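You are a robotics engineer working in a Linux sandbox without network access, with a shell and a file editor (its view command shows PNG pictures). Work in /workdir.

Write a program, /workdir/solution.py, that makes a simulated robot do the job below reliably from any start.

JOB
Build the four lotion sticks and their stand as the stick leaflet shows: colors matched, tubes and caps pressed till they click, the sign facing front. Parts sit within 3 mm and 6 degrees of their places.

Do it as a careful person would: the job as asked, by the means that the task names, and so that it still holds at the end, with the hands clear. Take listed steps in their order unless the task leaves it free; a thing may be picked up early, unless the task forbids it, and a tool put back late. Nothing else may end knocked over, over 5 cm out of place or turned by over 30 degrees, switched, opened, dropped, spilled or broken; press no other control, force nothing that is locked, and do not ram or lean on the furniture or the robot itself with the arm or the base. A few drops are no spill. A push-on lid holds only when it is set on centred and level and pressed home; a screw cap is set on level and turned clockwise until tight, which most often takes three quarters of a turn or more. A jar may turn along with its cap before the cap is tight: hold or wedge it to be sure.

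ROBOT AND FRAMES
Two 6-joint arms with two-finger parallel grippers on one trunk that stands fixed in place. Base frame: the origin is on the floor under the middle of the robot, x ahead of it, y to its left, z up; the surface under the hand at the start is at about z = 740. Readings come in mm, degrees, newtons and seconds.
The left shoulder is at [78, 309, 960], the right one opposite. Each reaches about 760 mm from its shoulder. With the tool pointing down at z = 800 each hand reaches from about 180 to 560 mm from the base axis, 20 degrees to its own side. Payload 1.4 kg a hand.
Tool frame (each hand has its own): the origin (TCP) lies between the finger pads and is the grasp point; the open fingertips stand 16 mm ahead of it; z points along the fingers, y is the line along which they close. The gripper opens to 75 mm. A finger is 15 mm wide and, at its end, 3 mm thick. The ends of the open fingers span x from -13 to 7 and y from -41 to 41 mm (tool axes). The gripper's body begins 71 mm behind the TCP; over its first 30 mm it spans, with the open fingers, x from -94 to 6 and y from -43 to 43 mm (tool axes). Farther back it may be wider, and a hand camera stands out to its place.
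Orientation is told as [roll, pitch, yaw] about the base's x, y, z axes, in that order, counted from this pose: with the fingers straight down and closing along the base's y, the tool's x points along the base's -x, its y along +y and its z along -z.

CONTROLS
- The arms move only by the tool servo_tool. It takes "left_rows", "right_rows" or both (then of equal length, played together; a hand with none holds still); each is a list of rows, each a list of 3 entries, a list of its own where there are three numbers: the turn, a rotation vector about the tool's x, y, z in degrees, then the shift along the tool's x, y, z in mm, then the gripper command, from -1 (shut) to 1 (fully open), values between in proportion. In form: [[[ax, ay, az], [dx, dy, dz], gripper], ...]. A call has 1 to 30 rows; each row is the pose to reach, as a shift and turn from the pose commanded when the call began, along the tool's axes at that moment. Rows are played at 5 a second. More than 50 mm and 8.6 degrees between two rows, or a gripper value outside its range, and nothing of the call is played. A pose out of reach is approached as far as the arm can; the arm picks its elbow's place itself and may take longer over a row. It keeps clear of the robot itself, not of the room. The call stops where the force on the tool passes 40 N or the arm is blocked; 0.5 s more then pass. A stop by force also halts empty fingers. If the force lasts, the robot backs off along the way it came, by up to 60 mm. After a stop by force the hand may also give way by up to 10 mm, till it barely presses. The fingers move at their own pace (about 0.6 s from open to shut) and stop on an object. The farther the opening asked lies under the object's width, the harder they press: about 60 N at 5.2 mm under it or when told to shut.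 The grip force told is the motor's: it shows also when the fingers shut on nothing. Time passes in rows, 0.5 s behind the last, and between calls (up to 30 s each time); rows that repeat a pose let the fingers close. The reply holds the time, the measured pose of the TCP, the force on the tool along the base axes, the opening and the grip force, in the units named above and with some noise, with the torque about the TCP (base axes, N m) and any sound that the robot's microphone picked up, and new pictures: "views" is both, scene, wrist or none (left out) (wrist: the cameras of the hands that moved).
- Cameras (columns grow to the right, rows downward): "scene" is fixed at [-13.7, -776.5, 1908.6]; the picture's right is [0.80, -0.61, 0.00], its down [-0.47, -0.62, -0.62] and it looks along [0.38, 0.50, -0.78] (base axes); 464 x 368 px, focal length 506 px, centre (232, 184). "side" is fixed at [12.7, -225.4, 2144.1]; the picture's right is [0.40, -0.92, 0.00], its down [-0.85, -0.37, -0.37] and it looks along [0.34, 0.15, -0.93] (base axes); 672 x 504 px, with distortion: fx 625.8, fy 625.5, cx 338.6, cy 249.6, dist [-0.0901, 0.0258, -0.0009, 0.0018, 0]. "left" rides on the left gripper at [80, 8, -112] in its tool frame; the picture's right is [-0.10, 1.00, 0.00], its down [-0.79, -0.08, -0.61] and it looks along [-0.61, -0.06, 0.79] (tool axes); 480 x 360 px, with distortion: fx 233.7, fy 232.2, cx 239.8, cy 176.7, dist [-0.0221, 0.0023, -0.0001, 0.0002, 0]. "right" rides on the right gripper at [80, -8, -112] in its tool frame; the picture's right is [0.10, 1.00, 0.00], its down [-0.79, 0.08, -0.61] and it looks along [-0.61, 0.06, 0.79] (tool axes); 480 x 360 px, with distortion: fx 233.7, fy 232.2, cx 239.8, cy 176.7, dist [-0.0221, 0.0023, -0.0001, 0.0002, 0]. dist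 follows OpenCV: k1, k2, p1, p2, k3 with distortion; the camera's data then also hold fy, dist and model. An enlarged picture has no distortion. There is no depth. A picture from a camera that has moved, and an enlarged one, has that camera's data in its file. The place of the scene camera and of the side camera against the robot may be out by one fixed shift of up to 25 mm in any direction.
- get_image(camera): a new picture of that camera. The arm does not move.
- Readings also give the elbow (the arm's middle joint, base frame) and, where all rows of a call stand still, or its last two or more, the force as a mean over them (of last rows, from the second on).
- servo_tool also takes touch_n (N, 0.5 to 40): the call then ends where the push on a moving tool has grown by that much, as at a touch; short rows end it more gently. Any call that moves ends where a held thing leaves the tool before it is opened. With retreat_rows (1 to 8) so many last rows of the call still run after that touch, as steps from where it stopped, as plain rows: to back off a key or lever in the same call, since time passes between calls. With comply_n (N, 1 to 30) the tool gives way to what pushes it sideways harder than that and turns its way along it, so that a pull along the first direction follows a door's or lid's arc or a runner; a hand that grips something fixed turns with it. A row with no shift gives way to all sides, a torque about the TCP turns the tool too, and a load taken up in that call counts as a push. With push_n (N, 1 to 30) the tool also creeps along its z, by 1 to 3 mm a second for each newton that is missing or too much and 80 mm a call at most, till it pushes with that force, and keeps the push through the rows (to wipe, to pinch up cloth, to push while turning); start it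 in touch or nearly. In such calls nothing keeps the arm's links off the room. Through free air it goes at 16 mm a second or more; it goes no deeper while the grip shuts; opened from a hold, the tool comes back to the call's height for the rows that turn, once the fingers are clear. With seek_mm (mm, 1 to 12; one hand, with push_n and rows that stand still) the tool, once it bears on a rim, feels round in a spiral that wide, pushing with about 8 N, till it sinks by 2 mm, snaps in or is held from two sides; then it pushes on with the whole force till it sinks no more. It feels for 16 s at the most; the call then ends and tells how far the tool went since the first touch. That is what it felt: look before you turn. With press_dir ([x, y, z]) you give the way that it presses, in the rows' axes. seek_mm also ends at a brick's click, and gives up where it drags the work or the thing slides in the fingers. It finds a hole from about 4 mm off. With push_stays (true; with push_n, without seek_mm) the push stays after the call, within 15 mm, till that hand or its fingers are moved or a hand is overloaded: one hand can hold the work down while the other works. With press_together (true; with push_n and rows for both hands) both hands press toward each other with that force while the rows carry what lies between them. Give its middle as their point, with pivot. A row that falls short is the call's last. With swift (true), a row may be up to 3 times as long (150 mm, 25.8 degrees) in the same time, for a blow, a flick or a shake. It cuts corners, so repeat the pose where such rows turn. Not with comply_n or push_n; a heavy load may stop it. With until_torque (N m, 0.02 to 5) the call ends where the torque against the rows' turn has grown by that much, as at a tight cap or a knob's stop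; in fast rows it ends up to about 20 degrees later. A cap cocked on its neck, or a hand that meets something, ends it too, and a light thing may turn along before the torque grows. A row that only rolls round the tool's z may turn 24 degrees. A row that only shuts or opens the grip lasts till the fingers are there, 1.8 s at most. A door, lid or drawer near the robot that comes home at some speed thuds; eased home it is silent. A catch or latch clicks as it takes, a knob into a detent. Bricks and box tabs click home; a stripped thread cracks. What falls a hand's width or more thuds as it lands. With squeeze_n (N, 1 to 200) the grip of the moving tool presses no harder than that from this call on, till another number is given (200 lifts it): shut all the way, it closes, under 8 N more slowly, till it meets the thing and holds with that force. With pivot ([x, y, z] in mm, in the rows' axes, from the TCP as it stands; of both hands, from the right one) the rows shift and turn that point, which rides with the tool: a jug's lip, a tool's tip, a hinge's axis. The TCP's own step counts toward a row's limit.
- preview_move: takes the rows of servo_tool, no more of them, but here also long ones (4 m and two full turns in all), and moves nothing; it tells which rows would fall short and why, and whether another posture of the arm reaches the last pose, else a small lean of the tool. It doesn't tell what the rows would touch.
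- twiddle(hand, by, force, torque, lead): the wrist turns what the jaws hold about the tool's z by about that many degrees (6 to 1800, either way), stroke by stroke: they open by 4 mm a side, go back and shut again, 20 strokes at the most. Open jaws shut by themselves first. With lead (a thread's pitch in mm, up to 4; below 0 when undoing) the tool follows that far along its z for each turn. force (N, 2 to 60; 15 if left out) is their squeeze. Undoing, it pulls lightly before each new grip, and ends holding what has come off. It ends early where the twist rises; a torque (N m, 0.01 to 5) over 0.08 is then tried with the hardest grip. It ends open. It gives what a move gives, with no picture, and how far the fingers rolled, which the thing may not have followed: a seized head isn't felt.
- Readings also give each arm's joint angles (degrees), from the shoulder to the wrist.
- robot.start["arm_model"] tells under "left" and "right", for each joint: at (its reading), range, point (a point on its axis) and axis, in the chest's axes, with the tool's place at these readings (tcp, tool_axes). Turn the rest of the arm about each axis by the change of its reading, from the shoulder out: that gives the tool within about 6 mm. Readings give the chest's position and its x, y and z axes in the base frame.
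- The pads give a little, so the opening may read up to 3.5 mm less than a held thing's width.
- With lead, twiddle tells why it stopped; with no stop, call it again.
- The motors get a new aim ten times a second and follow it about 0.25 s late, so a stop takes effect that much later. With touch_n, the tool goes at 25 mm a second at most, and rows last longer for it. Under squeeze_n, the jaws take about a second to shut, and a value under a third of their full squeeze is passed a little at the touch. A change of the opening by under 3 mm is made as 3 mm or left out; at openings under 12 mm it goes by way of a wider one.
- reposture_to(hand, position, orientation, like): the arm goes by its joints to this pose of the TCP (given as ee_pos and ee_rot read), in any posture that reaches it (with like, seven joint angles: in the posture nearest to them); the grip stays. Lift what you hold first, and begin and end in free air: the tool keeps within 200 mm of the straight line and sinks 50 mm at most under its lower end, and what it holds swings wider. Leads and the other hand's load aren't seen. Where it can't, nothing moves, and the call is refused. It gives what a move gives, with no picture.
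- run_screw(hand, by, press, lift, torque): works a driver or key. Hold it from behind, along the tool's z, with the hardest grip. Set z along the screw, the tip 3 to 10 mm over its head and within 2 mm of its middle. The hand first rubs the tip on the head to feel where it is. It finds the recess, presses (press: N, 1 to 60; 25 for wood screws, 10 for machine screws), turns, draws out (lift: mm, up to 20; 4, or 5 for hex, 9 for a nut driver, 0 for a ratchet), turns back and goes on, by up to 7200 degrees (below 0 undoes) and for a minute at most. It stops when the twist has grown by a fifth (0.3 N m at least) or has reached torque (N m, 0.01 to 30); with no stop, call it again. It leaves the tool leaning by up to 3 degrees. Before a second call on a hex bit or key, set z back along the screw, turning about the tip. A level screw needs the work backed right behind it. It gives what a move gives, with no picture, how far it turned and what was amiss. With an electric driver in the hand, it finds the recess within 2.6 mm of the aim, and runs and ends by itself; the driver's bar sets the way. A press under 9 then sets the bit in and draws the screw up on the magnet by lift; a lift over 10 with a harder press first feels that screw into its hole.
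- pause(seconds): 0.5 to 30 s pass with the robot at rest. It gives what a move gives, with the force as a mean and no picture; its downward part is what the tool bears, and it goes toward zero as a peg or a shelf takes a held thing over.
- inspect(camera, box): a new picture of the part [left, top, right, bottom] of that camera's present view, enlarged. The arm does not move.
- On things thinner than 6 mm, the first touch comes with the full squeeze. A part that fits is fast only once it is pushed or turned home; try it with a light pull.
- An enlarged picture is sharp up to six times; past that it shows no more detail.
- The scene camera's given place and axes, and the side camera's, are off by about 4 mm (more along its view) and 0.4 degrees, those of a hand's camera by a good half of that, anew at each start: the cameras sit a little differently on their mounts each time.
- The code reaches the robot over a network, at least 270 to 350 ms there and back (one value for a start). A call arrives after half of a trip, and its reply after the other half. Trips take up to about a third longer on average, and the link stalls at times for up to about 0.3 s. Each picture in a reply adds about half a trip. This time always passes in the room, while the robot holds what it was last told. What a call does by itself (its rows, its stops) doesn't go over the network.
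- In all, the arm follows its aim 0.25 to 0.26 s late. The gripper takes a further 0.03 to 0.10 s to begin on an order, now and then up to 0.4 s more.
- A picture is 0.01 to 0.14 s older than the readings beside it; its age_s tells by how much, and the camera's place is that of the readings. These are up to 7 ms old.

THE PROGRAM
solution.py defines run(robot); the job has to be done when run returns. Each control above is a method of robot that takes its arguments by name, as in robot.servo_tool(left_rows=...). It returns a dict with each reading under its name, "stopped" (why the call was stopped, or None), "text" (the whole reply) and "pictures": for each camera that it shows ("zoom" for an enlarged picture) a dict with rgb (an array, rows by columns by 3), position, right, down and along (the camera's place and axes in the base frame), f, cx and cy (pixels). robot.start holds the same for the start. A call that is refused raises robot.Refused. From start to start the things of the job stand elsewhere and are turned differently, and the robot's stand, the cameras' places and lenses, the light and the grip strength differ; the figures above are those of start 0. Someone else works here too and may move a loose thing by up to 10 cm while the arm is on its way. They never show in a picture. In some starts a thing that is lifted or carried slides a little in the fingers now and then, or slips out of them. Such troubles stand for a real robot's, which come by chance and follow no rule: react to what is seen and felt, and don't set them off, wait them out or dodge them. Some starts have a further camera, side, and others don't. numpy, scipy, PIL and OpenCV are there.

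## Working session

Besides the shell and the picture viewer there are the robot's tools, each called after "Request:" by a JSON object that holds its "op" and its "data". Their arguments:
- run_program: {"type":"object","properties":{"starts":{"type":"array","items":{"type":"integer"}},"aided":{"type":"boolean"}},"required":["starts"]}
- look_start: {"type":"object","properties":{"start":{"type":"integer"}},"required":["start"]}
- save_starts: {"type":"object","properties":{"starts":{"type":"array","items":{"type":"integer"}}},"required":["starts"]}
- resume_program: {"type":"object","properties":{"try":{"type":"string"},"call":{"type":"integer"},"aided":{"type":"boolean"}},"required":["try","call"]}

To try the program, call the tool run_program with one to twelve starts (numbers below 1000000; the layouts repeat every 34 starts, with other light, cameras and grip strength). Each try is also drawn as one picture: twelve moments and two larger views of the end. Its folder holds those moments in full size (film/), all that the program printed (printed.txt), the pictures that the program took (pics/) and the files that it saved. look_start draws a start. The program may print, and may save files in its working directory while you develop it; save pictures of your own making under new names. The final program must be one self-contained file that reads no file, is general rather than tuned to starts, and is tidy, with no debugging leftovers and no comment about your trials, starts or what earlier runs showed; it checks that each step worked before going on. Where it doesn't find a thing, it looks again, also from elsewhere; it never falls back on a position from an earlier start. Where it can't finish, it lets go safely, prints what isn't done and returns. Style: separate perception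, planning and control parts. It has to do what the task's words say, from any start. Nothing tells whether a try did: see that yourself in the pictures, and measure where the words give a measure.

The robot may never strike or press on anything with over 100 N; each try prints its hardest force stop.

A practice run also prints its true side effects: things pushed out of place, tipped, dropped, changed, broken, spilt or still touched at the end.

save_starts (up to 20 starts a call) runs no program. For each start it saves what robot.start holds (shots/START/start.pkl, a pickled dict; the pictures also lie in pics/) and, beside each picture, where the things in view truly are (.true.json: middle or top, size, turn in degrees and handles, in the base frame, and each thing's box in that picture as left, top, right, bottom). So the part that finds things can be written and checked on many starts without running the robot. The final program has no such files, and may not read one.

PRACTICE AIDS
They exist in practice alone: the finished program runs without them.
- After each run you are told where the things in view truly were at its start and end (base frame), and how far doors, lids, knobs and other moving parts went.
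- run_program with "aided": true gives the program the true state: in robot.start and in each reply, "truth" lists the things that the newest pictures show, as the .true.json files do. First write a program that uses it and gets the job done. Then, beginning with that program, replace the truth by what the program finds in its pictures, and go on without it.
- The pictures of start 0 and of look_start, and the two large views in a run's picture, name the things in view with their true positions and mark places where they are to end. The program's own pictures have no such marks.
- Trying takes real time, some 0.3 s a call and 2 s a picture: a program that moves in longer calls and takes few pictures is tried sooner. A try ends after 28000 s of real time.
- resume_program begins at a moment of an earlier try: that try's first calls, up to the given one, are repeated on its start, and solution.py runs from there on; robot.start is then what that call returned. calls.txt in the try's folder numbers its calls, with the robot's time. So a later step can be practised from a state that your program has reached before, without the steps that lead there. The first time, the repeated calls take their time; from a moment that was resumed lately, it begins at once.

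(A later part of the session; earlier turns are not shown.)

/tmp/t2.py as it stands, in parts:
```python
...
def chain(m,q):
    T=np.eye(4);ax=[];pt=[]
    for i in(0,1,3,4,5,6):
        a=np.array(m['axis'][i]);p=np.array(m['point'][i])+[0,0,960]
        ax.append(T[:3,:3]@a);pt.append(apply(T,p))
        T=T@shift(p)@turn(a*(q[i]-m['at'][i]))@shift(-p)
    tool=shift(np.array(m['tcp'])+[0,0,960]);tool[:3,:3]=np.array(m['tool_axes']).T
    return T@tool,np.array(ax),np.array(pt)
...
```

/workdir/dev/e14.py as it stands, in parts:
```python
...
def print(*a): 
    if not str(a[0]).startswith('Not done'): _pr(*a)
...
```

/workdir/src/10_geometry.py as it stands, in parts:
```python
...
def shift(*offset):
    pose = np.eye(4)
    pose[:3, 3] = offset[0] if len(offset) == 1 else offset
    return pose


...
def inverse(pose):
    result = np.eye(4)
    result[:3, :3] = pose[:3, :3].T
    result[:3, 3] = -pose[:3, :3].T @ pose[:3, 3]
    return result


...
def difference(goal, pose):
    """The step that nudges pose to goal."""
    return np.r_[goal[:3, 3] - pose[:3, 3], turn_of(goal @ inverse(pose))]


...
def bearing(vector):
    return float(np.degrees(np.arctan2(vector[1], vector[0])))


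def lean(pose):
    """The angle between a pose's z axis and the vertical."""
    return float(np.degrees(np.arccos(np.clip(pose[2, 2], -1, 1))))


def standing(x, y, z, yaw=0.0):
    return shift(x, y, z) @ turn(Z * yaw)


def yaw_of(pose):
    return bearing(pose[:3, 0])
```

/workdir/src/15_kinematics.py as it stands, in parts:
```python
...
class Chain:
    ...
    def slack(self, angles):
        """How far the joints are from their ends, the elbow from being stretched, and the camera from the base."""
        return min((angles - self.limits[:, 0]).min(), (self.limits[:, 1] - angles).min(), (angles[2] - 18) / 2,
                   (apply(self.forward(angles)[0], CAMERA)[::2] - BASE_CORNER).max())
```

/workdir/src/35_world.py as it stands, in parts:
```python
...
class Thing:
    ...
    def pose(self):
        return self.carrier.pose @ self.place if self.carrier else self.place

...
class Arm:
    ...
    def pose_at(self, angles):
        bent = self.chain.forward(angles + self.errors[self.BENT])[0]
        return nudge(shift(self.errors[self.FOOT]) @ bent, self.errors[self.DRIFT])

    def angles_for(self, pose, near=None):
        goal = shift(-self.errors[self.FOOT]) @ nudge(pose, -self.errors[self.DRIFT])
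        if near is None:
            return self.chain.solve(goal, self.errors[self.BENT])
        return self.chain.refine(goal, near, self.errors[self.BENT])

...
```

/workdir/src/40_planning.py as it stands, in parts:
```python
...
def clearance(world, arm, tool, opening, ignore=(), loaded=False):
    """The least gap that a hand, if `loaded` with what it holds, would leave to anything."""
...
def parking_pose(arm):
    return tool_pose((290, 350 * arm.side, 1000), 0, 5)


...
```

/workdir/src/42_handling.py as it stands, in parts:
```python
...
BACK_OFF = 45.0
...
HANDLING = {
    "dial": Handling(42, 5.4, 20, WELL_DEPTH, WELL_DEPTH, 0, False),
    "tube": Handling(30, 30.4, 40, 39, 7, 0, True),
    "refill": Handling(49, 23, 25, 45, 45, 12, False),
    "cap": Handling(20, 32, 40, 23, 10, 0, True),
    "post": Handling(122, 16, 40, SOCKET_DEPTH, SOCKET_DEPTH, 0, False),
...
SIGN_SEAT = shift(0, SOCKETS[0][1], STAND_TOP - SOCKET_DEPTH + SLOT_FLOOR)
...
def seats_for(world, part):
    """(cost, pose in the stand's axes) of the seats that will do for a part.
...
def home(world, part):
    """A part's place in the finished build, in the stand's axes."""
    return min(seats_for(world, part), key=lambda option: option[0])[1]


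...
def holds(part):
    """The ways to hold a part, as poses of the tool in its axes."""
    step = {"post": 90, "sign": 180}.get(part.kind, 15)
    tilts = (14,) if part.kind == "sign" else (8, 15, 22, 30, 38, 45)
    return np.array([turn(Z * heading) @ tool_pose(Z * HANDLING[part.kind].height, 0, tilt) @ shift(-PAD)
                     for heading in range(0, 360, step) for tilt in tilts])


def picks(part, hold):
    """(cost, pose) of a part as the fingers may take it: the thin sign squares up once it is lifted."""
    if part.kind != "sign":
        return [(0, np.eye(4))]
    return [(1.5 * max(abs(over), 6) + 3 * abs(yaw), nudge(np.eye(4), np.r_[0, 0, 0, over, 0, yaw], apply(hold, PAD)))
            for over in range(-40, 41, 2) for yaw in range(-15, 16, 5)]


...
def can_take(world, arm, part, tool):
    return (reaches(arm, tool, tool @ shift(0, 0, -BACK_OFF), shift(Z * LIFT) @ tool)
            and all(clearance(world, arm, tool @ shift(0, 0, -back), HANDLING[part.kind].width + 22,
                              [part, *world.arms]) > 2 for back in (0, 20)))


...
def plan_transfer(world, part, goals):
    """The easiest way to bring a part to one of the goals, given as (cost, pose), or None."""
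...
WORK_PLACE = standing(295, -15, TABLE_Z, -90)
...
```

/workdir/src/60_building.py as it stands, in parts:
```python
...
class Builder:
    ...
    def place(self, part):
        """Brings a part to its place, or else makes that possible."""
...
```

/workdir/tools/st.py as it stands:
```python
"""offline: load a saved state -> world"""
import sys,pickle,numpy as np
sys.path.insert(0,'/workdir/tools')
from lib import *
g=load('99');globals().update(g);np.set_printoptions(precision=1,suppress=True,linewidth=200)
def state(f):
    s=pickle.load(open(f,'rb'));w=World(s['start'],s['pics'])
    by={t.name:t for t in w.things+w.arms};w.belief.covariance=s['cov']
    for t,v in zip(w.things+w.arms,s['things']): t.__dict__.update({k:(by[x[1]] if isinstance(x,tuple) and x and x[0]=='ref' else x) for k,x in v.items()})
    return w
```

Request:
{"op": "run_program", "data": {"starts": [140,141,142,143,144,155]}}

```text
start 140: the program ran to its end; ended at 1270 s after 827 calls; force stops 0; side effects: none; picture: runs/062_start140/film.png
truly, at the start (base frame, mm): counter stand middle [484.0, 15.0, 755.0], turned -56.0 degrees; purple twist dial middle [467.0, 299.0, 772.0], turned -91.0 degrees; purple balm refill middle [547.0, -434.0, 774.0], turned -89.0 degrees; green twist dial middle [470.0, 431.0, 772.0], turned -91.0 degrees; green balm refill middle [544.0, -302.0, 774.0], turned -89.0 degrees; orange twist dial middle [465.0, 233.0, 772.0], turned -91.0 degrees; orange balm refill middle [546.0, -368.0, 774.0], turned -89.0 degrees; blue twist dial middle [468.0, 365.0, 772.0], turned -91.0 degrees; blue balm refill middle [542.0, -236.0, 774.0], turned -89.0 degrees; slotted post middle [639.0, 377.0, 820.0], turned -91.0 degrees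; slotted post middle [636.0, 277.0, 820.0], turned -91.0 degrees; wooden sign middle [640.0, -333.0, 775.0], turned -89.0 degrees; purple tube middle [543.0, 363.0, 771.0], turned -91.0 degrees; purple cap middle [467.0, -238.0, 760.0], turned -89.0 degrees; green tube middle [540.0, 231.0, 771.0], turned -91.0 degrees; green cap middle [471.0, -370.0, 760.0], turned -89.0 degrees
truly, at the end (base frame, mm): counter stand middle [289.0, -21.0, 755.0], turned -90.0 degrees; purple twist dial middle [278.0, 66.0, 790.0], turned -142.0 degrees; purple balm refill middle [278.0, 66.0, 817.0], turned -16.0 degrees; green twist dial middle [278.0, 9.0, 790.0], turned -150.0 degrees; green balm refill middle [278.0, 9.0, 817.0], turned -22.0 degrees; orange twist dial middle [278.0, -49.0, 790.0], turned -136.0 degrees; orange balm refill middle [277.0, -50.0, 817.0], turned -44.0 degrees; blue twist dial middle [278.0, -107.0, 790.0], turned -167.0 degrees; blue balm refill middle [278.0, -108.0, 817.0], turned -58.0 degrees; slotted post middle [325.0, -121.0, 826.0], turned 89.0 degrees; slotted post middle [324.0, 79.0, 826.0], turned -89.0 degrees; wooden sign middle [325.0, -21.0, 881.0], turned -90.0 degrees; purple tube middle [278.0, 66.0, 807.0], turned -91.0 degrees; purple cap middle [278.0, 66.0, 838.0], turned -43.0 degrees; green tube middle [278.0, 9.0, 807.0], turned -90.0 degrees; green cap middle [278.0, 9.0, 838.0], turned -14.0 degrees
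All parts are in place.
827 calls 1270s cpu 223

start 141: the program ran to its end; ended at 1295 s after 845 calls; force stops 0; side effects: none; picture: runs/062_start141/film.png
truly, at the start (base frame, mm): counter stand middle [555.0, -49.0, 755.0], turned -95.0 degrees; purple twist dial middle [470.0, 242.0, 772.0], turned -71.0 degrees; purple balm refill middle [491.0, -462.0, 774.0], turned -100.0 degrees; green twist dial middle [426.0, 366.0, 772.0], turned -71.0 degrees; green balm refill middle [514.0, -332.0, 774.0], turned -100.0 degrees; orange twist dial middle [492.0, 180.0, 772.0], turned -71.0 degrees; orange balm refill middle [502.0, -397.0, 774.0], turned -100.0 degrees; blue twist dial middle [448.0, 304.0, 772.0], turned -71.0 degrees; blue balm refill middle [525.0, -267.0, 774.0], turned -100.0 degrees; slotted post middle [602.0, 377.0, 820.0], turned -71.0 degrees; slotted post middle [636.0, 283.0, 820.0], turned -71.0 degrees; wooden sign middle [602.0, -381.0, 775.0], turned -100.0 degrees; purple tube middle [518.0, 329.0, 771.0], turned -71.0 degrees; purple cap middle [451.0, -254.0, 760.0], turned -100.0 degrees; green tube middle [562.0, 205.0, 771.0], turned -71.0 degrees; green cap middle [428.0, -384.0, 760.0], turned -100.0 degrees
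truly, at the end (base frame, mm): counter stand middle [306.0, -14.0, 755.0], turned -84.0 degrees; purple twist dial middle [285.0, 71.0, 790.0], turned -111.0 degrees; purple balm refill middle [285.0, 72.0, 817.0], turned -31.0 degrees; green twist dial middle [292.0, 14.0, 790.0], turned -138.0 degrees; green balm refill middle [291.0, 13.0, 817.0], turned -47.0 degrees; orange twist dial middle [297.0, -44.0, 790.0], turned -109.0 degrees; orange balm refill middle [298.0, -43.0, 817.0], turned -33.0 degrees; blue twist dial middle [304.0, -102.0, 790.0], turned -124.0 degrees; blue balm refill middle [303.0, -102.0, 817.0], turned -62.0 degrees; slotted post middle [351.0, -110.0, 826.0], turned 96.0 degrees; slotted post middle [330.0, 89.0, 826.0], turned -84.0 degrees; wooden sign middle [602.0, -381.0, 775.0], turned -100.0 degrees; purple tube middle [285.0, 71.0, 807.0], turned -84.0 degrees; purple cap middle [285.0, 71.0, 838.0], turned -48.0 degrees; green tube middle [292.0, 14.0, 807.0], turned -84.0 degrees; green cap middle [292.0, 14.0, 838.0], turned -30.0 degrees
no hand can move the stand
no hand can move the stand
no hand can move the stand
no hand can move the stand
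no hand can move the stand
no hand can move the stand
no hand can move the stand
no hand can move the stand
no hand can move the stand
no hand can move the stand
Not done: sign
845 calls 1295s cpu 258

start 142: the program ran to its end; ended at 1442 s after 924 calls; force stops 0; side effects: none; picture: runs/062_start142/film.png
truly, at the start (base frame, mm): counter stand middle [488.0, -65.0, 755.0], turned -85.0 degrees; purple twist dial middle [490.0, 217.0, 772.0], turned -85.0 degrees; purple balm refill middle [565.0, -514.0, 774.0], turned -82.0 degrees; green twist dial middle [478.0, 348.0, 772.0], turned -85.0 degrees; green balm refill middle [547.0, -383.0, 774.0], turned -82.0 degrees; orange twist dial middle [496.0, 151.0, 772.0], turned -85.0 degrees; orange balm refill middle [556.0, -448.0, 774.0], turned -82.0 degrees; blue twist dial middle [484.0, 282.0, 772.0], turned -85.0 degrees; blue balm refill middle [538.0, -318.0, 774.0], turned -82.0 degrees; slotted post middle [652.0, 315.0, 820.0], turned -85.0 degrees; slotted post middle [661.0, 215.0, 820.0], turned -85.0 degrees; wooden sign middle [645.0, -403.0, 775.0], turned -82.0 degrees; purple tube middle [559.0, 289.0, 771.0], turned -85.0 degrees; purple cap middle [463.0, -328.0, 760.0], turned -82.0 degrees; green tube middle [571.0, 158.0, 771.0], turned -85.0 degrees; green cap middle [481.0, -459.0, 760.0], turned -82.0 degrees
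truly, at the end (base frame, mm): counter stand middle [303.0, -21.0, 755.0], turned -89.0 degrees; purple twist dial middle [289.0, 67.0, 790.0], turned -114.0 degrees; purple balm refill middle [289.0, 67.0, 817.0], turned 12.0 degrees; green twist dial middle [291.0, 8.0, 790.0], turned -141.0 degrees; green balm refill middle [290.0, 8.0, 817.0], turned -19.0 degrees; orange twist dial middle [292.0, -50.0, 790.0], turned -129.0 degrees; orange balm refill middle [292.0, -51.0, 817.0], turned -19.0 degrees; blue twist dial middle [293.0, -107.0, 790.0], turned -143.0 degrees; blue balm refill middle [293.0, -108.0, 817.0], turned -34.0 degrees; slotted post middle [340.0, -120.0, 826.0], turned 91.0 degrees; slotted post middle [336.0, 80.0, 826.0], turned -89.0 degrees; wooden sign middle [338.0, -21.0, 881.0], turned -89.0 degrees; purple tube middle [289.0, 67.0, 807.0], turned -82.0 degrees; purple cap middle [289.0, 67.0, 838.0], turned -20.0 degrees; green tube middle [291.0, 8.0, 807.0], turned -87.0 degrees; green cap middle [291.0, 8.0, 838.0], turned -21.0 degrees
the stand isn't where it was
All parts are in place.
924 calls 1442s cpu 277

start 143: the program ran to its end; ended at 1297 s after 865 calls; force stops 0; side effects: none; picture: runs/062_start143/film.png
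truly, at the start (base frame, mm): counter stand middle [460.0, -145.0, 755.0], turned -58.0 degrees; purple twist dial middle [432.0, 131.0, 772.0], turned -85.0 degrees; purple balm refill middle [516.0, -552.0, 774.0], turned -89.0 degrees; green twist dial middle [421.0, 263.0, 772.0], turned -85.0 degrees; green balm refill middle [513.0, -420.0, 774.0], turned -89.0 degrees; orange twist dial middle [437.0, 65.0, 772.0], turned -85.0 degrees; orange balm refill middle [514.0, -486.0, 774.0], turned -89.0 degrees; blue twist dial middle [426.0, 197.0, 772.0], turned -85.0 degrees; blue balm refill middle [512.0, -354.0, 774.0], turned -89.0 degrees; slotted post middle [594.0, 228.0, 820.0], turned -85.0 degrees; slotted post middle [602.0, 128.0, 820.0], turned -85.0 degrees; wooden sign middle [609.0, -451.0, 775.0], turned -89.0 degrees; purple tube middle [501.0, 203.0, 771.0], turned -85.0 degrees; purple cap middle [437.0, -355.0, 760.0], turned -89.0 degrees; green tube middle [512.0, 72.0, 771.0], turned -85.0 degrees; green cap middle [439.0, -487.0, 760.0], turned -89.0 degrees
truly, at the end (base frame, mm): counter stand middle [292.0, -15.0, 755.0], turned -90.0 degrees; purple twist dial middle [281.0, 73.0, 790.0], turned -99.0 degrees; purple balm refill middle [281.0, 73.0, 817.0], turned 4.0 degrees; green twist dial middle [280.0, 15.0, 790.0], turned -144.0 degrees; green balm refill middle [281.0, 15.0, 817.0], turned -17.0 degrees; orange twist dial middle [280.0, -43.0, 790.0], turned -115.0 degrees; orange balm refill middle [280.0, -43.0, 817.0], turned -25.0 degrees; blue twist dial middle [280.0, -102.0, 790.0], turned -130.0 degrees; blue balm refill middle [279.0, -102.0, 817.0], turned -41.0 degrees; slotted post middle [327.0, 85.0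, 826.0], turned -90.0 degrees; slotted post middle [327.0, -115.0, 826.0], turned 90.0 degrees; wooden sign middle [328.0, -15.0, 881.0], turned -90.0 degrees; purple tube middle [281.0, 73.0, 807.0], turned -88.0 degrees; purple cap middle [281.0, 73.0, 838.0], turned -14.0 degrees; green tube middle [280.0, 15.0, 807.0], turned -90.0 degrees; green cap middle [280.0, 15.0, 838.0], turned 1.0 degrees
All parts are in place.
865 calls 1297s cpu 225

start 144: the program ran to its end; ended at 1387 s after 869 calls; force stops 0; side effects: none; picture: runs/062_start144/film.png
truly, at the start (base frame, mm): counter stand middle [512.0, -122.0, 755.0], turned -112.0 degrees; purple twist dial middle [448.0, 189.0, 772.0], turned -86.0 degrees; purple balm refill middle [568.0, -536.0, 774.0], turned -89.0 degrees; green twist dial middle [440.0, 321.0, 772.0], turned -86.0 degrees; green balm refill middle [564.0, -404.0, 774.0], turned -89.0 degrees; orange twist dial middle [453.0, 123.0, 772.0], turned -86.0 degrees; orange balm refill middle [566.0, -470.0, 774.0], turned -89.0 degrees; blue twist dial middle [444.0, 255.0, 772.0], turned -86.0 degrees; blue balm refill middle [562.0, -338.0, 774.0], turned -89.0 degrees; slotted post middle [613.0, 283.0, 820.0], turned -86.0 degrees; slotted post middle [619.0, 183.0, 820.0], turned -86.0 degrees; wooden sign middle [660.0, -434.0, 775.0], turned -89.0 degrees; purple tube middle [519.0, 260.0, 771.0], turned -86.0 degrees; purple cap middle [487.0, -340.0, 760.0], turned -89.0 degrees; green tube middle [528.0, 128.0, 771.0], turned -86.0 degrees; green cap middle [491.0, -472.0, 760.0], turned -89.0 degrees
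truly, at the end (base frame, mm): counter stand middle [286.0, -22.0, 755.0], turned -89.0 degrees; purple twist dial middle [273.0, 65.0, 790.0], turned -117.0 degrees; purple balm refill middle [273.0, 66.0, 817.0], turned 0.0 degrees; green twist dial middle [274.0, 7.0, 790.0], turned -145.0 degrees; green balm refill middle [274.0, 7.0, 817.0], turned -13.0 degrees; orange twist dial middle [275.0, -51.0, 790.0], turned -115.0 degrees; orange balm refill middle [274.0, -52.0, 817.0], turned -25.0 degrees; blue twist dial middle [276.0, -110.0, 790.0], turned -146.0 degrees; blue balm refill middle [276.0, -110.0, 817.0], turned -45.0 degrees; slotted post middle [322.0, -122.0, 826.0], turned 90.0 degrees; slotted post middle [319.0, 79.0, 826.0], turned -89.0 degrees; wooden sign middle [321.0, -22.0, 881.0], turned -89.0 degrees; purple tube middle [273.0, 65.0, 807.0], turned -90.0 degrees; purple cap middle [273.0, 65.0, 838.0], turned -27.0 degrees; green tube middle [274.0, 7.0, 807.0], turned -89.0 degrees; green cap middle [274.0, 7.0, 838.0], turned -14.0 degrees
All parts are in place.
869 calls 1387s cpu 265

start 155: the program ran to its end; ended at 1304 s after 841 calls; force stops 0; side effects: none; picture: runs/062_start155/film.png
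truly, at the start (base frame, mm): counter stand middle [558.0, -135.0, 755.0], turned -94.0 degrees; purple twist dial middle [465.0, 176.0, 772.0], turned -99.0 degrees; purple balm refill middle [535.0, -567.0, 774.0], turned -76.0 degrees; green twist dial middle [487.0, 306.0, 772.0], turned -99.0 degrees; green balm refill middle [503.0, -439.0, 774.0], turned -76.0 degrees; orange twist dial middle [454.0, 111.0, 772.0], turned -99.0 degrees; orange balm refill middle [519.0, -503.0, 774.0], turned -76.0 degrees; blue twist dial middle [476.0, 241.0, 772.0], turned -99.0 degrees; blue balm refill middle [486.0, -375.0, 774.0], turned -76.0 degrees; slotted post middle [646.0, 230.0, 820.0], turned -99.0 degrees; slotted post middle [630.0, 131.0, 820.0], turned -99.0 degrees; wooden sign middle [603.0, -448.0, 775.0], turned -76.0 degrees; purple tube middle [550.0, 229.0, 771.0], turned -99.0 degrees; purple cap middle [414.0, -393.0, 760.0], turned -76.0 degrees; green tube middle [528.0, 99.0, 771.0], turned -99.0 degrees; green cap middle [446.0, -521.0, 760.0], turned -76.0 degrees
truly, at the end (base frame, mm): counter stand middle [303.0, -32.0, 755.0], turned -90.0 degrees; purple balm refill middle [292.0, 55.0, 817.0], turned 15.0 degrees; green twist dial middle [292.0, -3.0, 790.0], turned -162.0 degrees; green balm refill middle [291.0, -2.0, 817.0], turned -1.0 degrees; orange twist dial middle [292.0, -61.0, 790.0], turned -130.0 degrees; orange balm refill middle [292.0, -62.0, 817.0], turned 0.0 degrees; blue twist dial middle [292.0, -119.0, 790.0], turned -143.0 degrees; blue balm refill middle [291.0, -119.0, 817.0], turned -16.0 degrees; slotted post middle [339.0, 68.0, 826.0], turned -90.0 degrees; slotted post middle [338.0, -132.0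, 826.0], turned 90.0 degrees; wooden sign middle [338.0, -33.0, 881.0], turned -90.0 degrees; purple tube middle [292.0, 55.0, 807.0], turned -91.0 degrees; purple cap middle [292.0, 55.0, 838.0], turned 0.0 degrees; green tube middle [292.0, -3.0, 807.0], turned -92.0 degrees; green cap middle [292.0, -3.0, 838.0], turned 0.0 degrees; orange tube middle [292.0, -61.0, 807.0], turned -91.0 degrees
All parts are in place.
841 calls 1304s cpu 219
```

```bash
cd /workdir; grep -E 'DRAGGED|PLACED.*post' runs/062_start141/dev.txt | cut -c1-130; cat > /tmp/a.py <<'E'
import sys;sys.path.insert(0,'tools')
from st import *
w=state('runs/062_start141/second_post.state');L,R=w.arms
sign=w.parts['sign'][0];seat=w.stand.pose@SIGN_SEAT
print('stand',w.stand.pose[:3,3],yaw_of(w.stand.pose),'sign',sign.pose[:3,3],yaw_of(sign.pose),lean(sign.pose))
h=HANDLING['sign']
for arm in w.arms:
  for hold in holds(sign):
    tool=seat@hold;s=''
    for p in (tool, tool @ shift(0, 0, -BACK_OFF), shift(Z * (h.clear + 18)) @ tool):
        q=arm.angles_for(p);s+=' none' if q is None else f' {arm.chain.slack(q):.1f} {np.round(q)}'
    print(arm.name,round(bearing(-tool[:3,0])),s,'clear',round(clearance(w,arm,tool,14,[sign,*w.arms]),1),'takes',sum(can_take(w,arm,sign,sign.pose@p@hold) for _,p in picks(sign,hold)[::3]))
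print(R.chain.limits.T)
E
python3 /tmp/a.py
```

```text
[76 101s] DRAGGED [305.9 -19.5 740.4] -83
[735 1083s] PLACED True first post on stand [-99.7  35.5  10. ] lean 0.0 yaw -0.1 lands 6 dips 1 cpu 174
[784 1158s] PLACED False second post on stand [100.2  35.4  10.2] lean 0.3 yaw -89.9 lands 3 dips 1 cpu 189
[836 1232s] PLACED True second post on stand [100.1  34.9   9.9] lean 0.1 yaw -179.8 lands 4 dips 1 cpu 204
stand [304.5 -16.8 743.4] -82.84826613289796 sign [ 609.  -381.4  745. ] -98.64300122689646 0.27052415339192404
left -83  32.3 [ 48.  29.  83.  55.  82. -31.] 24.1 [ 47.  26.  77.  64.  82. -32.] 10.9 [ 48.  30.  59.  77.  82. -31.] clear 30.0 takes 0
left 97  none none none clear 30.0 takes 0
right -83  none none none clear 30.0 takes 36
right 97  25.8 [ 44.  30.  83.  62.  78. -47.] 16.7 [ 43.  27.  76.  71.  78. -48.] 3.9 [ 44.  31.  59.  84.  78. -47.] clear 30.0 takes 36
[[-148.  -88.    2.  -88.    2. -118.]
 [ 173.  118.  175.   88.  178.  118.]]
```

```bash
cd /workdir && nproc && cat > tools/feas.py <<'E'
"""feas.py RUNDIR.. : is there a plan for every part at the corners of the work place's tolerance?"""
import sys;sys.path.insert(0,'/workdir/tools')
from st import *
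from multiprocessing import Pool
import os
KINDS=os.environ.get('KINDS','dial tube refill cap post sign').split();RAD=float(os.environ.get('RAD',20));YAW=float(os.environ.get('YAW',8))
def job(a):
    run,kind=a;st=dict(dial='stand',tube='blue_dial',refill='blue_tube',cap='blue_refill',post='blue_cap',sign='second_post')[kind]
    w=state(f'/workdir/runs/{run}/{st}.state');out=[]
    for arm in w.arms: arm.angles=arm.angles_for(parking_pose(arm));arm.pose=arm.pose_at(arm.angles)
    for ang in range(0,360,45):
      for dy in (-YAW,YAW):
        d=RAD*np.array([np.cos(np.radians(ang)),np.sin(np.radians(ang))])
        w.stand.place=standing(*(WORK_PLACE[:2,3]+d),w.stand.place[2,3],-90+dy)
        for k,part in enumerate(w.parts[kind]):
            if k not in (0,len(w.parts[kind])-1) or not part.known: continue
            p=plan_transfer(w,part,[(c,w.stand.pose@s) for c,s in seats_for(w,part)])
            if p is None: out.append(f'{k}:{ang}/{dy:+.0f}')
            elif kind=='post':
                seat=inverse(w.stand.pose)@p.end
                if abs(difference(home(w,part),seat)[5])>6:
                    old=part.place;part.carrier,part.place=w.stand,seat
                    for n in range(2):
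                        p=plan_transfer(w,part,[(c,w.stand.pose@s) for c,s in seats_for(w,part)])
                        if p is None or abs(difference(home(w,part),inverse(w.stand.pose)@p.end)[5])<6: break
                        part.place=inverse(w.stand.pose)@p.end
                    else: p=None
                    if p is None: out.append(f'{k}turn:{ang}/{dy:+.0f}')
                    part.carrier,part.place=None,old
    return run,kind,out
if __name__=='__main__':
    with Pool(os.cpu_count()) as P:
        for run,kind,out in P.imap(job,[(r,k) for r in sys.argv[1:] for k in KINDS]):
            if out: print(run,kind,len(out),*out[:12])
E
time OMP_NUM_THREADS=1 timeout 550 python3 tools/feas.py 062_start141 062_start140 062_start144 060_start136 060_start120
```

```text
2
062_start141 sign 3 0:0/+8 0:45/+8 0:90/+8
060_start136 sign 2 0:0/+8 0:45/+8
real	0m57.236s
user	1m48.991s
sys	0m0.235s
```

```bash
cd /workdir && wc -l src/*.py && cat src/42_handling.py
```

```text
   102 src/10_geometry.py
    80 src/15_kinematics.py
   270 src/20_shapes.py
   178 src/30_vision.py
    88 src/32_search.py
   332 src/35_world.py
   165 src/40_planning.py
   249 src/42_handling.py
   161 src/50_control.py
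   179 src/55_looking.py
   373 src/60_building.py
  2177 total


# ======================================================================================
# Planning 2: how to take a part, and where it goes
# ======================================================================================

WIDEST = 75.0
BACK_OFF = 45.0
LIFT = 40.0

# Where the pads take a part, how wide it is there and how hard they squeeze; how far above its seat it
# must come in, meets the seat's mouth and is let go; and whether it clicks home.
Handling = namedtuple("Handling", "height width squeeze clear mouth short snaps")
HANDLING = {
    "dial": Handling(42, 5.4, 20, WELL_DEPTH, WELL_DEPTH, 0, False),
    "tube": Handling(30, 30.4, 40, 39, 7, 0, True),
    "refill": Handling(49, 23, 25, 45, 45, 12, False),
    "cap": Handling(20, 32, 40, 23, 10, 0, True),
    "post": Handling(122, 16, 40, SOCKET_DEPTH, SOCKET_DEPTH, 0, False),
    "sign": Handling(52, 4, 40, 75, 50, 0, False),
}
SEAT_HEIGHTS = {"dial": 0.0, "tube": 18.0, "refill": 25.0, "cap": 60.0}

Transfer = namedtuple("Transfer", "arm pick hold end")


def stick_seat(part):
    """Where a part of a stick belongs, in the stand's axes."""
    return shift(*WELLS[part.colour], STAND_TOP - WELL_DEPTH + SEAT_HEIGHTS[part.kind])


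def post_seat(socket):
    """The post's slot faces the other socket."""
    return standing(*socket, STAND_TOP - SOCKET_DEPTH, 0 if socket[0] < 0 else 180)


SIGN_SEAT = shift(0, SOCKETS[0][1], STAND_TOP - SOCKET_DEPTH + SLOT_FLOOR)


def turned(seat, step, cost=0.0):
    """A seat in all its turns about the vertical as (cost, pose); `cost` is per degree."""
    return [(cost * abs(yaw), seat @ turn(Z * yaw)) for yaw in range(step - 180, 181, step)]


def seats_for(world, part):
    """(cost, pose in the stand's axes) of the seats that will do for a part.

    A tube's label should face the front; a post that no hand can turn far enough may go in crosswise first.
    """
    if part.kind == "sign":
        return [(0, SIGN_SEAT)]
    if part.kind == "post":
        return turned(post_seat(SOCKETS[world.parts["post"].index(part)]), 90, 1.0)
    return turned(stick_seat(part), 15, 5.0 * (part.kind == "tube"))


def home(world, part):
    """A part's place in the finished build, in the stand's axes."""
    return min(seats_for(world, part), key=lambda option: option[0])[1]


def bases_of(world, part):
    """The parts that a part goes onto or into."""
    kind = {"tube": "dial", "refill": "tube", "cap": "tube", "sign": "post"}.get(part.kind)
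    return [base for base in world.parts.get(kind, []) if base.colour == part.colour]


def true_seat(world, part, seat):
    """A seat in the base frame; a stick's part goes to where the mouth of the part below it is seen."""
    if part.colour:
        for base in bases_of(world, part):
            mouth = apply(base.place, Z * (seat[2, 3] + HANDLING[part.kind].mouth - base.place[2, 3]))
            seat = standing(*mouth[:2], seat[2, 3], yaw_of(seat))
    return world.stand.pose @ seat


def offset(part, pose):
    """How far a part's foot is beside, and how far above, where a pose would have it."""
    ends = np.outer((-1, 1), X) * {"sign": 95, "post": 8}.get(part.kind, 0)
    misses = apply(part.pose, ends) - apply(pose, ends)
    return np.linalg.norm(misses[:, :2], axis=1).max(), misses[:, 2].max()


def sits_right(part, pose):
    """Whether a part is down in a seat at this pose; the sign has the play of its posts."""
    miss = apply(inverse(pose), part.middle) - part.shape.middle
    return length(miss[:2]) < (7 if part.kind == "sign" else 3) and -8 < miss[2] < 4 and lean(part.pose) < 5


def free_spots(world):
    """(cost, pose) of places on the bare table for a part, best where both hands reach."""
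    taken = cKDTree(np.vstack([thing.skin[:, :2] for thing in world.known() if thing.carrier not in world.arms]))
    spots = [np.array([x, y]) for x in range(230, 600, 60) for y in range(-435, 436, 60)]
    return [(0.1 * length(spot - (470, -15)), pose) for spot in spots if taken.query(spot)[0] > 50
            for _, pose in turned(standing(*spot, TABLE_Z), 30)]


def holds(part):
    """The ways to hold a part, as poses of the tool in its axes."""
    step = {"post": 90, "sign": 180}.get(part.kind, 15)
    tilts = (14,) if part.kind == "sign" else (8, 15, 22, 30, 38, 45)
    return np.array([turn(Z * heading) @ tool_pose(Z * HANDLING[part.kind].height, 0, tilt) @ shift(-PAD)
                     for heading in range(0, 360, step) for tilt in tilts])


def picks(part, hold):
    """(cost, pose) of a part as the fingers may take it: the thin sign squares up once it is lifted."""
    if part.kind != "sign":
        return [(0, np.eye(4))]
    return [(1.5 * max(abs(over), 6) + 3 * abs(yaw), nudge(np.eye(4), np.r_[0, 0, 0, over, 0, yaw], apply(hold, PAD)))
            for over in range(-40, 41, 2) for yaw in range(-15, 16, 5)]


def drawn_in(arm, sign, hold, leeway):
    """How far to draw the sign, tray and all, and the tool's pose there.

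    Slanted fingers would jam it in its racks, and far out the arm can't hold them upright.
    """
    inward = sign.pose[:3, 1] * np.sign(sign.pose[:3, 1] @ (arm.chain.foot - sign.middle))
    options = [(cost + 0.15 * way, way, shift(way * inward) @ sign.pose @ pick @ hold)
               for way in np.linspace(0, leeway, 9) for cost, pick in picks(sign, hold)]
    for _, way, tool in sorted(options, key=lambda option: option[0]):
        if reaches(arm, tool, shift(Z * LIFT) @ tool, slack=-1):
            return way, tool
    raise NoWay("the sign is out of reach")


def can_take(world, arm, part, tool):
    return (reaches(arm, tool, tool @ shift(0, 0, -BACK_OFF), shift(Z * LIFT) @ tool)
            and all(clearance(world, arm, tool @ shift(0, 0, -back), HANDLING[part.kind].width + 22,
                              [part, *world.arms]) > 2 for back in (0, 20)))


def can_set(world, arm, part, tool):
    handling = HANDLING[part.kind]
    poses = tool, tool @ shift(0, 0, -BACK_OFF), shift(Z * (handling.clear + 18)) @ tool
    return (reaches(arm, *poses, slack=2 if arm.held is part else 4)
            and clearance(world, arm, shift(Z * handling.short) @ tool, handling.width + 10, [part, *world.arms]) > 0)


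def plan_transfer(world, part, goals):
    """The easiest way to bring a part to one of the goals, given as (cost, pose), or None."""
    options, ends = [], np.array([end for _, end in goals])
    for arm in world.arms:
        if arm.held is part:
            starts = [(0, None, inverse(part.place))]
        elif part.carrier in world.arms:
            continue
        else:
            starts = [(cost + awkwardness(arm, part.pose @ pick @ hold), pick, hold)
                      for hold in holds(part) for cost, pick in picks(part, hold)]
        for first, pick, hold in starts:
            options += [(first + cost + last, Transfer(arm, pick, hold, end))
                        for (cost, end), last in zip(goals, awkwardness(arm, ends @ hold))]
    verdicts = {}

    def passes(test, arm, tool):
        key = (test, arm, tuple(np.round(tool, 2).ravel()))
        if key not in verdicts:
            verdicts[key] = test(world, arm, part, tool)
        return verdicts[key]

    for _, plan in sorted(options, key=lambda option: option[0]):
        if ((plan.pick is None or passes(can_take, plan.arm, part.pose @ plan.pick @ plan.hold))
                and passes(can_set, plan.arm, plan.end @ plan.hold)):
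            return plan
    return None


# ======================================================================================
# Planning 3: sliding the stand to where both hands reach it
# ======================================================================================

WORK_PLACE = standing(295, -15, TABLE_Z, -90)
PINCH_OPENING = 52.0


def at_work_place(stand):
    miss = difference(WORK_PLACE, stand.pose)
    return length(miss[:2]) < 18 and abs(miss[5]) < 7


def stand_path(world):
    """Poses along which the stand slides to the work place, as far from other things as it can."""
    stand, step = world.stand, np.array([15.0, 15.0, 10.0])
    corner = np.array([*WORK_PLACE[:2, 3], yaw_of(WORK_PLACE)]) - step * (5, 20, 0)
    size = np.array([32, 38, 36])
    cells = np.indices(size).reshape(3, -1).T
    others = [thing.skin[:, :2] for thing in world.known() if stand not in (thing, thing.carrier)]
    others = cKDTree(np.vstack(others + [[(x, y) for x in (140, 710) for y in range(-600, 600, 5)]]))
    rim = np.unique(stand.shape.skin[:, :2].round(-1), axis=0)
    plane = np.stack(np.meshgrid(np.arange(0, 900, 4), np.arange(-600, 500, 4), indexing="ij"), -1)
    room = others.query(plane)[0]
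    gaps = np.zeros(size)
    for k in range(size[2]):
        points = (corner + step * cells[k::size[2]])[:, None, :2] + rim @ turn(Z * (corner[2] + k * step[2]))[:2, :2].T
        index = np.round((points - plane[0, 0]) / 4).astype(int)
        gaps[:, :, k] = room[index[..., 0], index[..., 1]].min(1).reshape(size[:2])
    price = 1 + (25 / (gaps.ravel() + 2)) ** 4
    links = []
    for move in itertools.product((-1, 0, 1), repeat=3):
        to = cells + move
        inside = np.flatnonzero(((to >= 0) & (to < size))[:, :2].all(1))
        to = np.ravel_multi_index(to[inside].T, size, mode="wrap")
        links.append((length(move) * (price[inside] + price[to]), inside, to))
    weights, rows, columns = map(np.concatenate, zip(*links))

    def cell(pose):
        index = np.round((np.array([*pose[:2, 3], yaw_of(pose)]) - corner) / step).astype(int)
        return np.ravel_multi_index(index, size, mode=("clip", "clip", "wrap"))

    onward = dijkstra(coo_matrix((weights, (rows, columns))), indices=cell(WORK_PLACE), return_predecessors=True)[1]
    nodes = [cell(stand.pose)]
    while onward[nodes[-1]] >= 0:
        nodes.append(onward[nodes[-1]])
    path = np.vstack([[*stand.pose[:2, 3], yaw_of(stand.pose)], corner + step * cells[nodes[1:] or nodes]])
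    path[:, 2] = np.unwrap(path[:, 2], period=360)
    path[1:-1] = (path[:-2] + path[1:-1] + path[2:]) / 3
    return [standing(x, y, stand.pose[2, 3], yaw) for x, y, yaw in path]


def stand_pinches():
    """Poses of the tool, in the stand's axes, that pinch the wood beside the wells with the fingertips."""
    wells = np.array(list(WELLS.values()))
    sites = [(spot, (90, -90)) for spot in (wells[1:] + wells[:-1]) / 2]
    sites += [((x, -41.4), (0, 180)) for x, _ in wells]
    return [tool_pose((*spot, STAND_TOP - WELL_DEPTH + 1.5 + 0.07 * tilt), heading, tilt) @ shift(0, 0, -16)
            for spot, headings in sites for heading in headings for tilt in (0, 12, 24)]


def plan_drag(world):
    """The hand and pinch that take the stand farthest on its way, and the stand's poses that far."""
    stand, path, options = world.stand, stand_path(world), []
    for arm, pinch in itertools.product(world.arms, stand_pinches()):
        if reaches(arm, path[0] @ pinch, path[0] @ pinch @ shift(0, 0, -BACK_OFF)):
            angles, count = None, 0
            for pose in path:
                angles = arm.angles_for(pose @ pinch, angles)
                if angles is None or arm.chain.slack(angles) < 4:
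                    break
                count += 1
            strain = awkwardness(arm, np.array(path[:count]) @ pinch).mean() + 0.1 * length(pinch[:2, 3])
            options.append((strain / 10 - count - 5 * (count == len(path)), count, arm, pinch))
    riders = [thing for thing in world.known() if stand in (thing, thing.carrier)] + world.arms
    for _, count, arm, pinch in sorted(options, key=lambda option: option[0]):
        if (count > 1 and clearance(world, arm, path[0] @ pinch, PINCH_OPENING, [stand, *world.arms]) > 3
                and all(clearance(world, arm, pose @ pinch, PINCH_OPENING, riders) > 8 for pose in path[:count:2])):
            return arm, pinch, path[1:count]
    raise Failed("no hand can move the stand")
```

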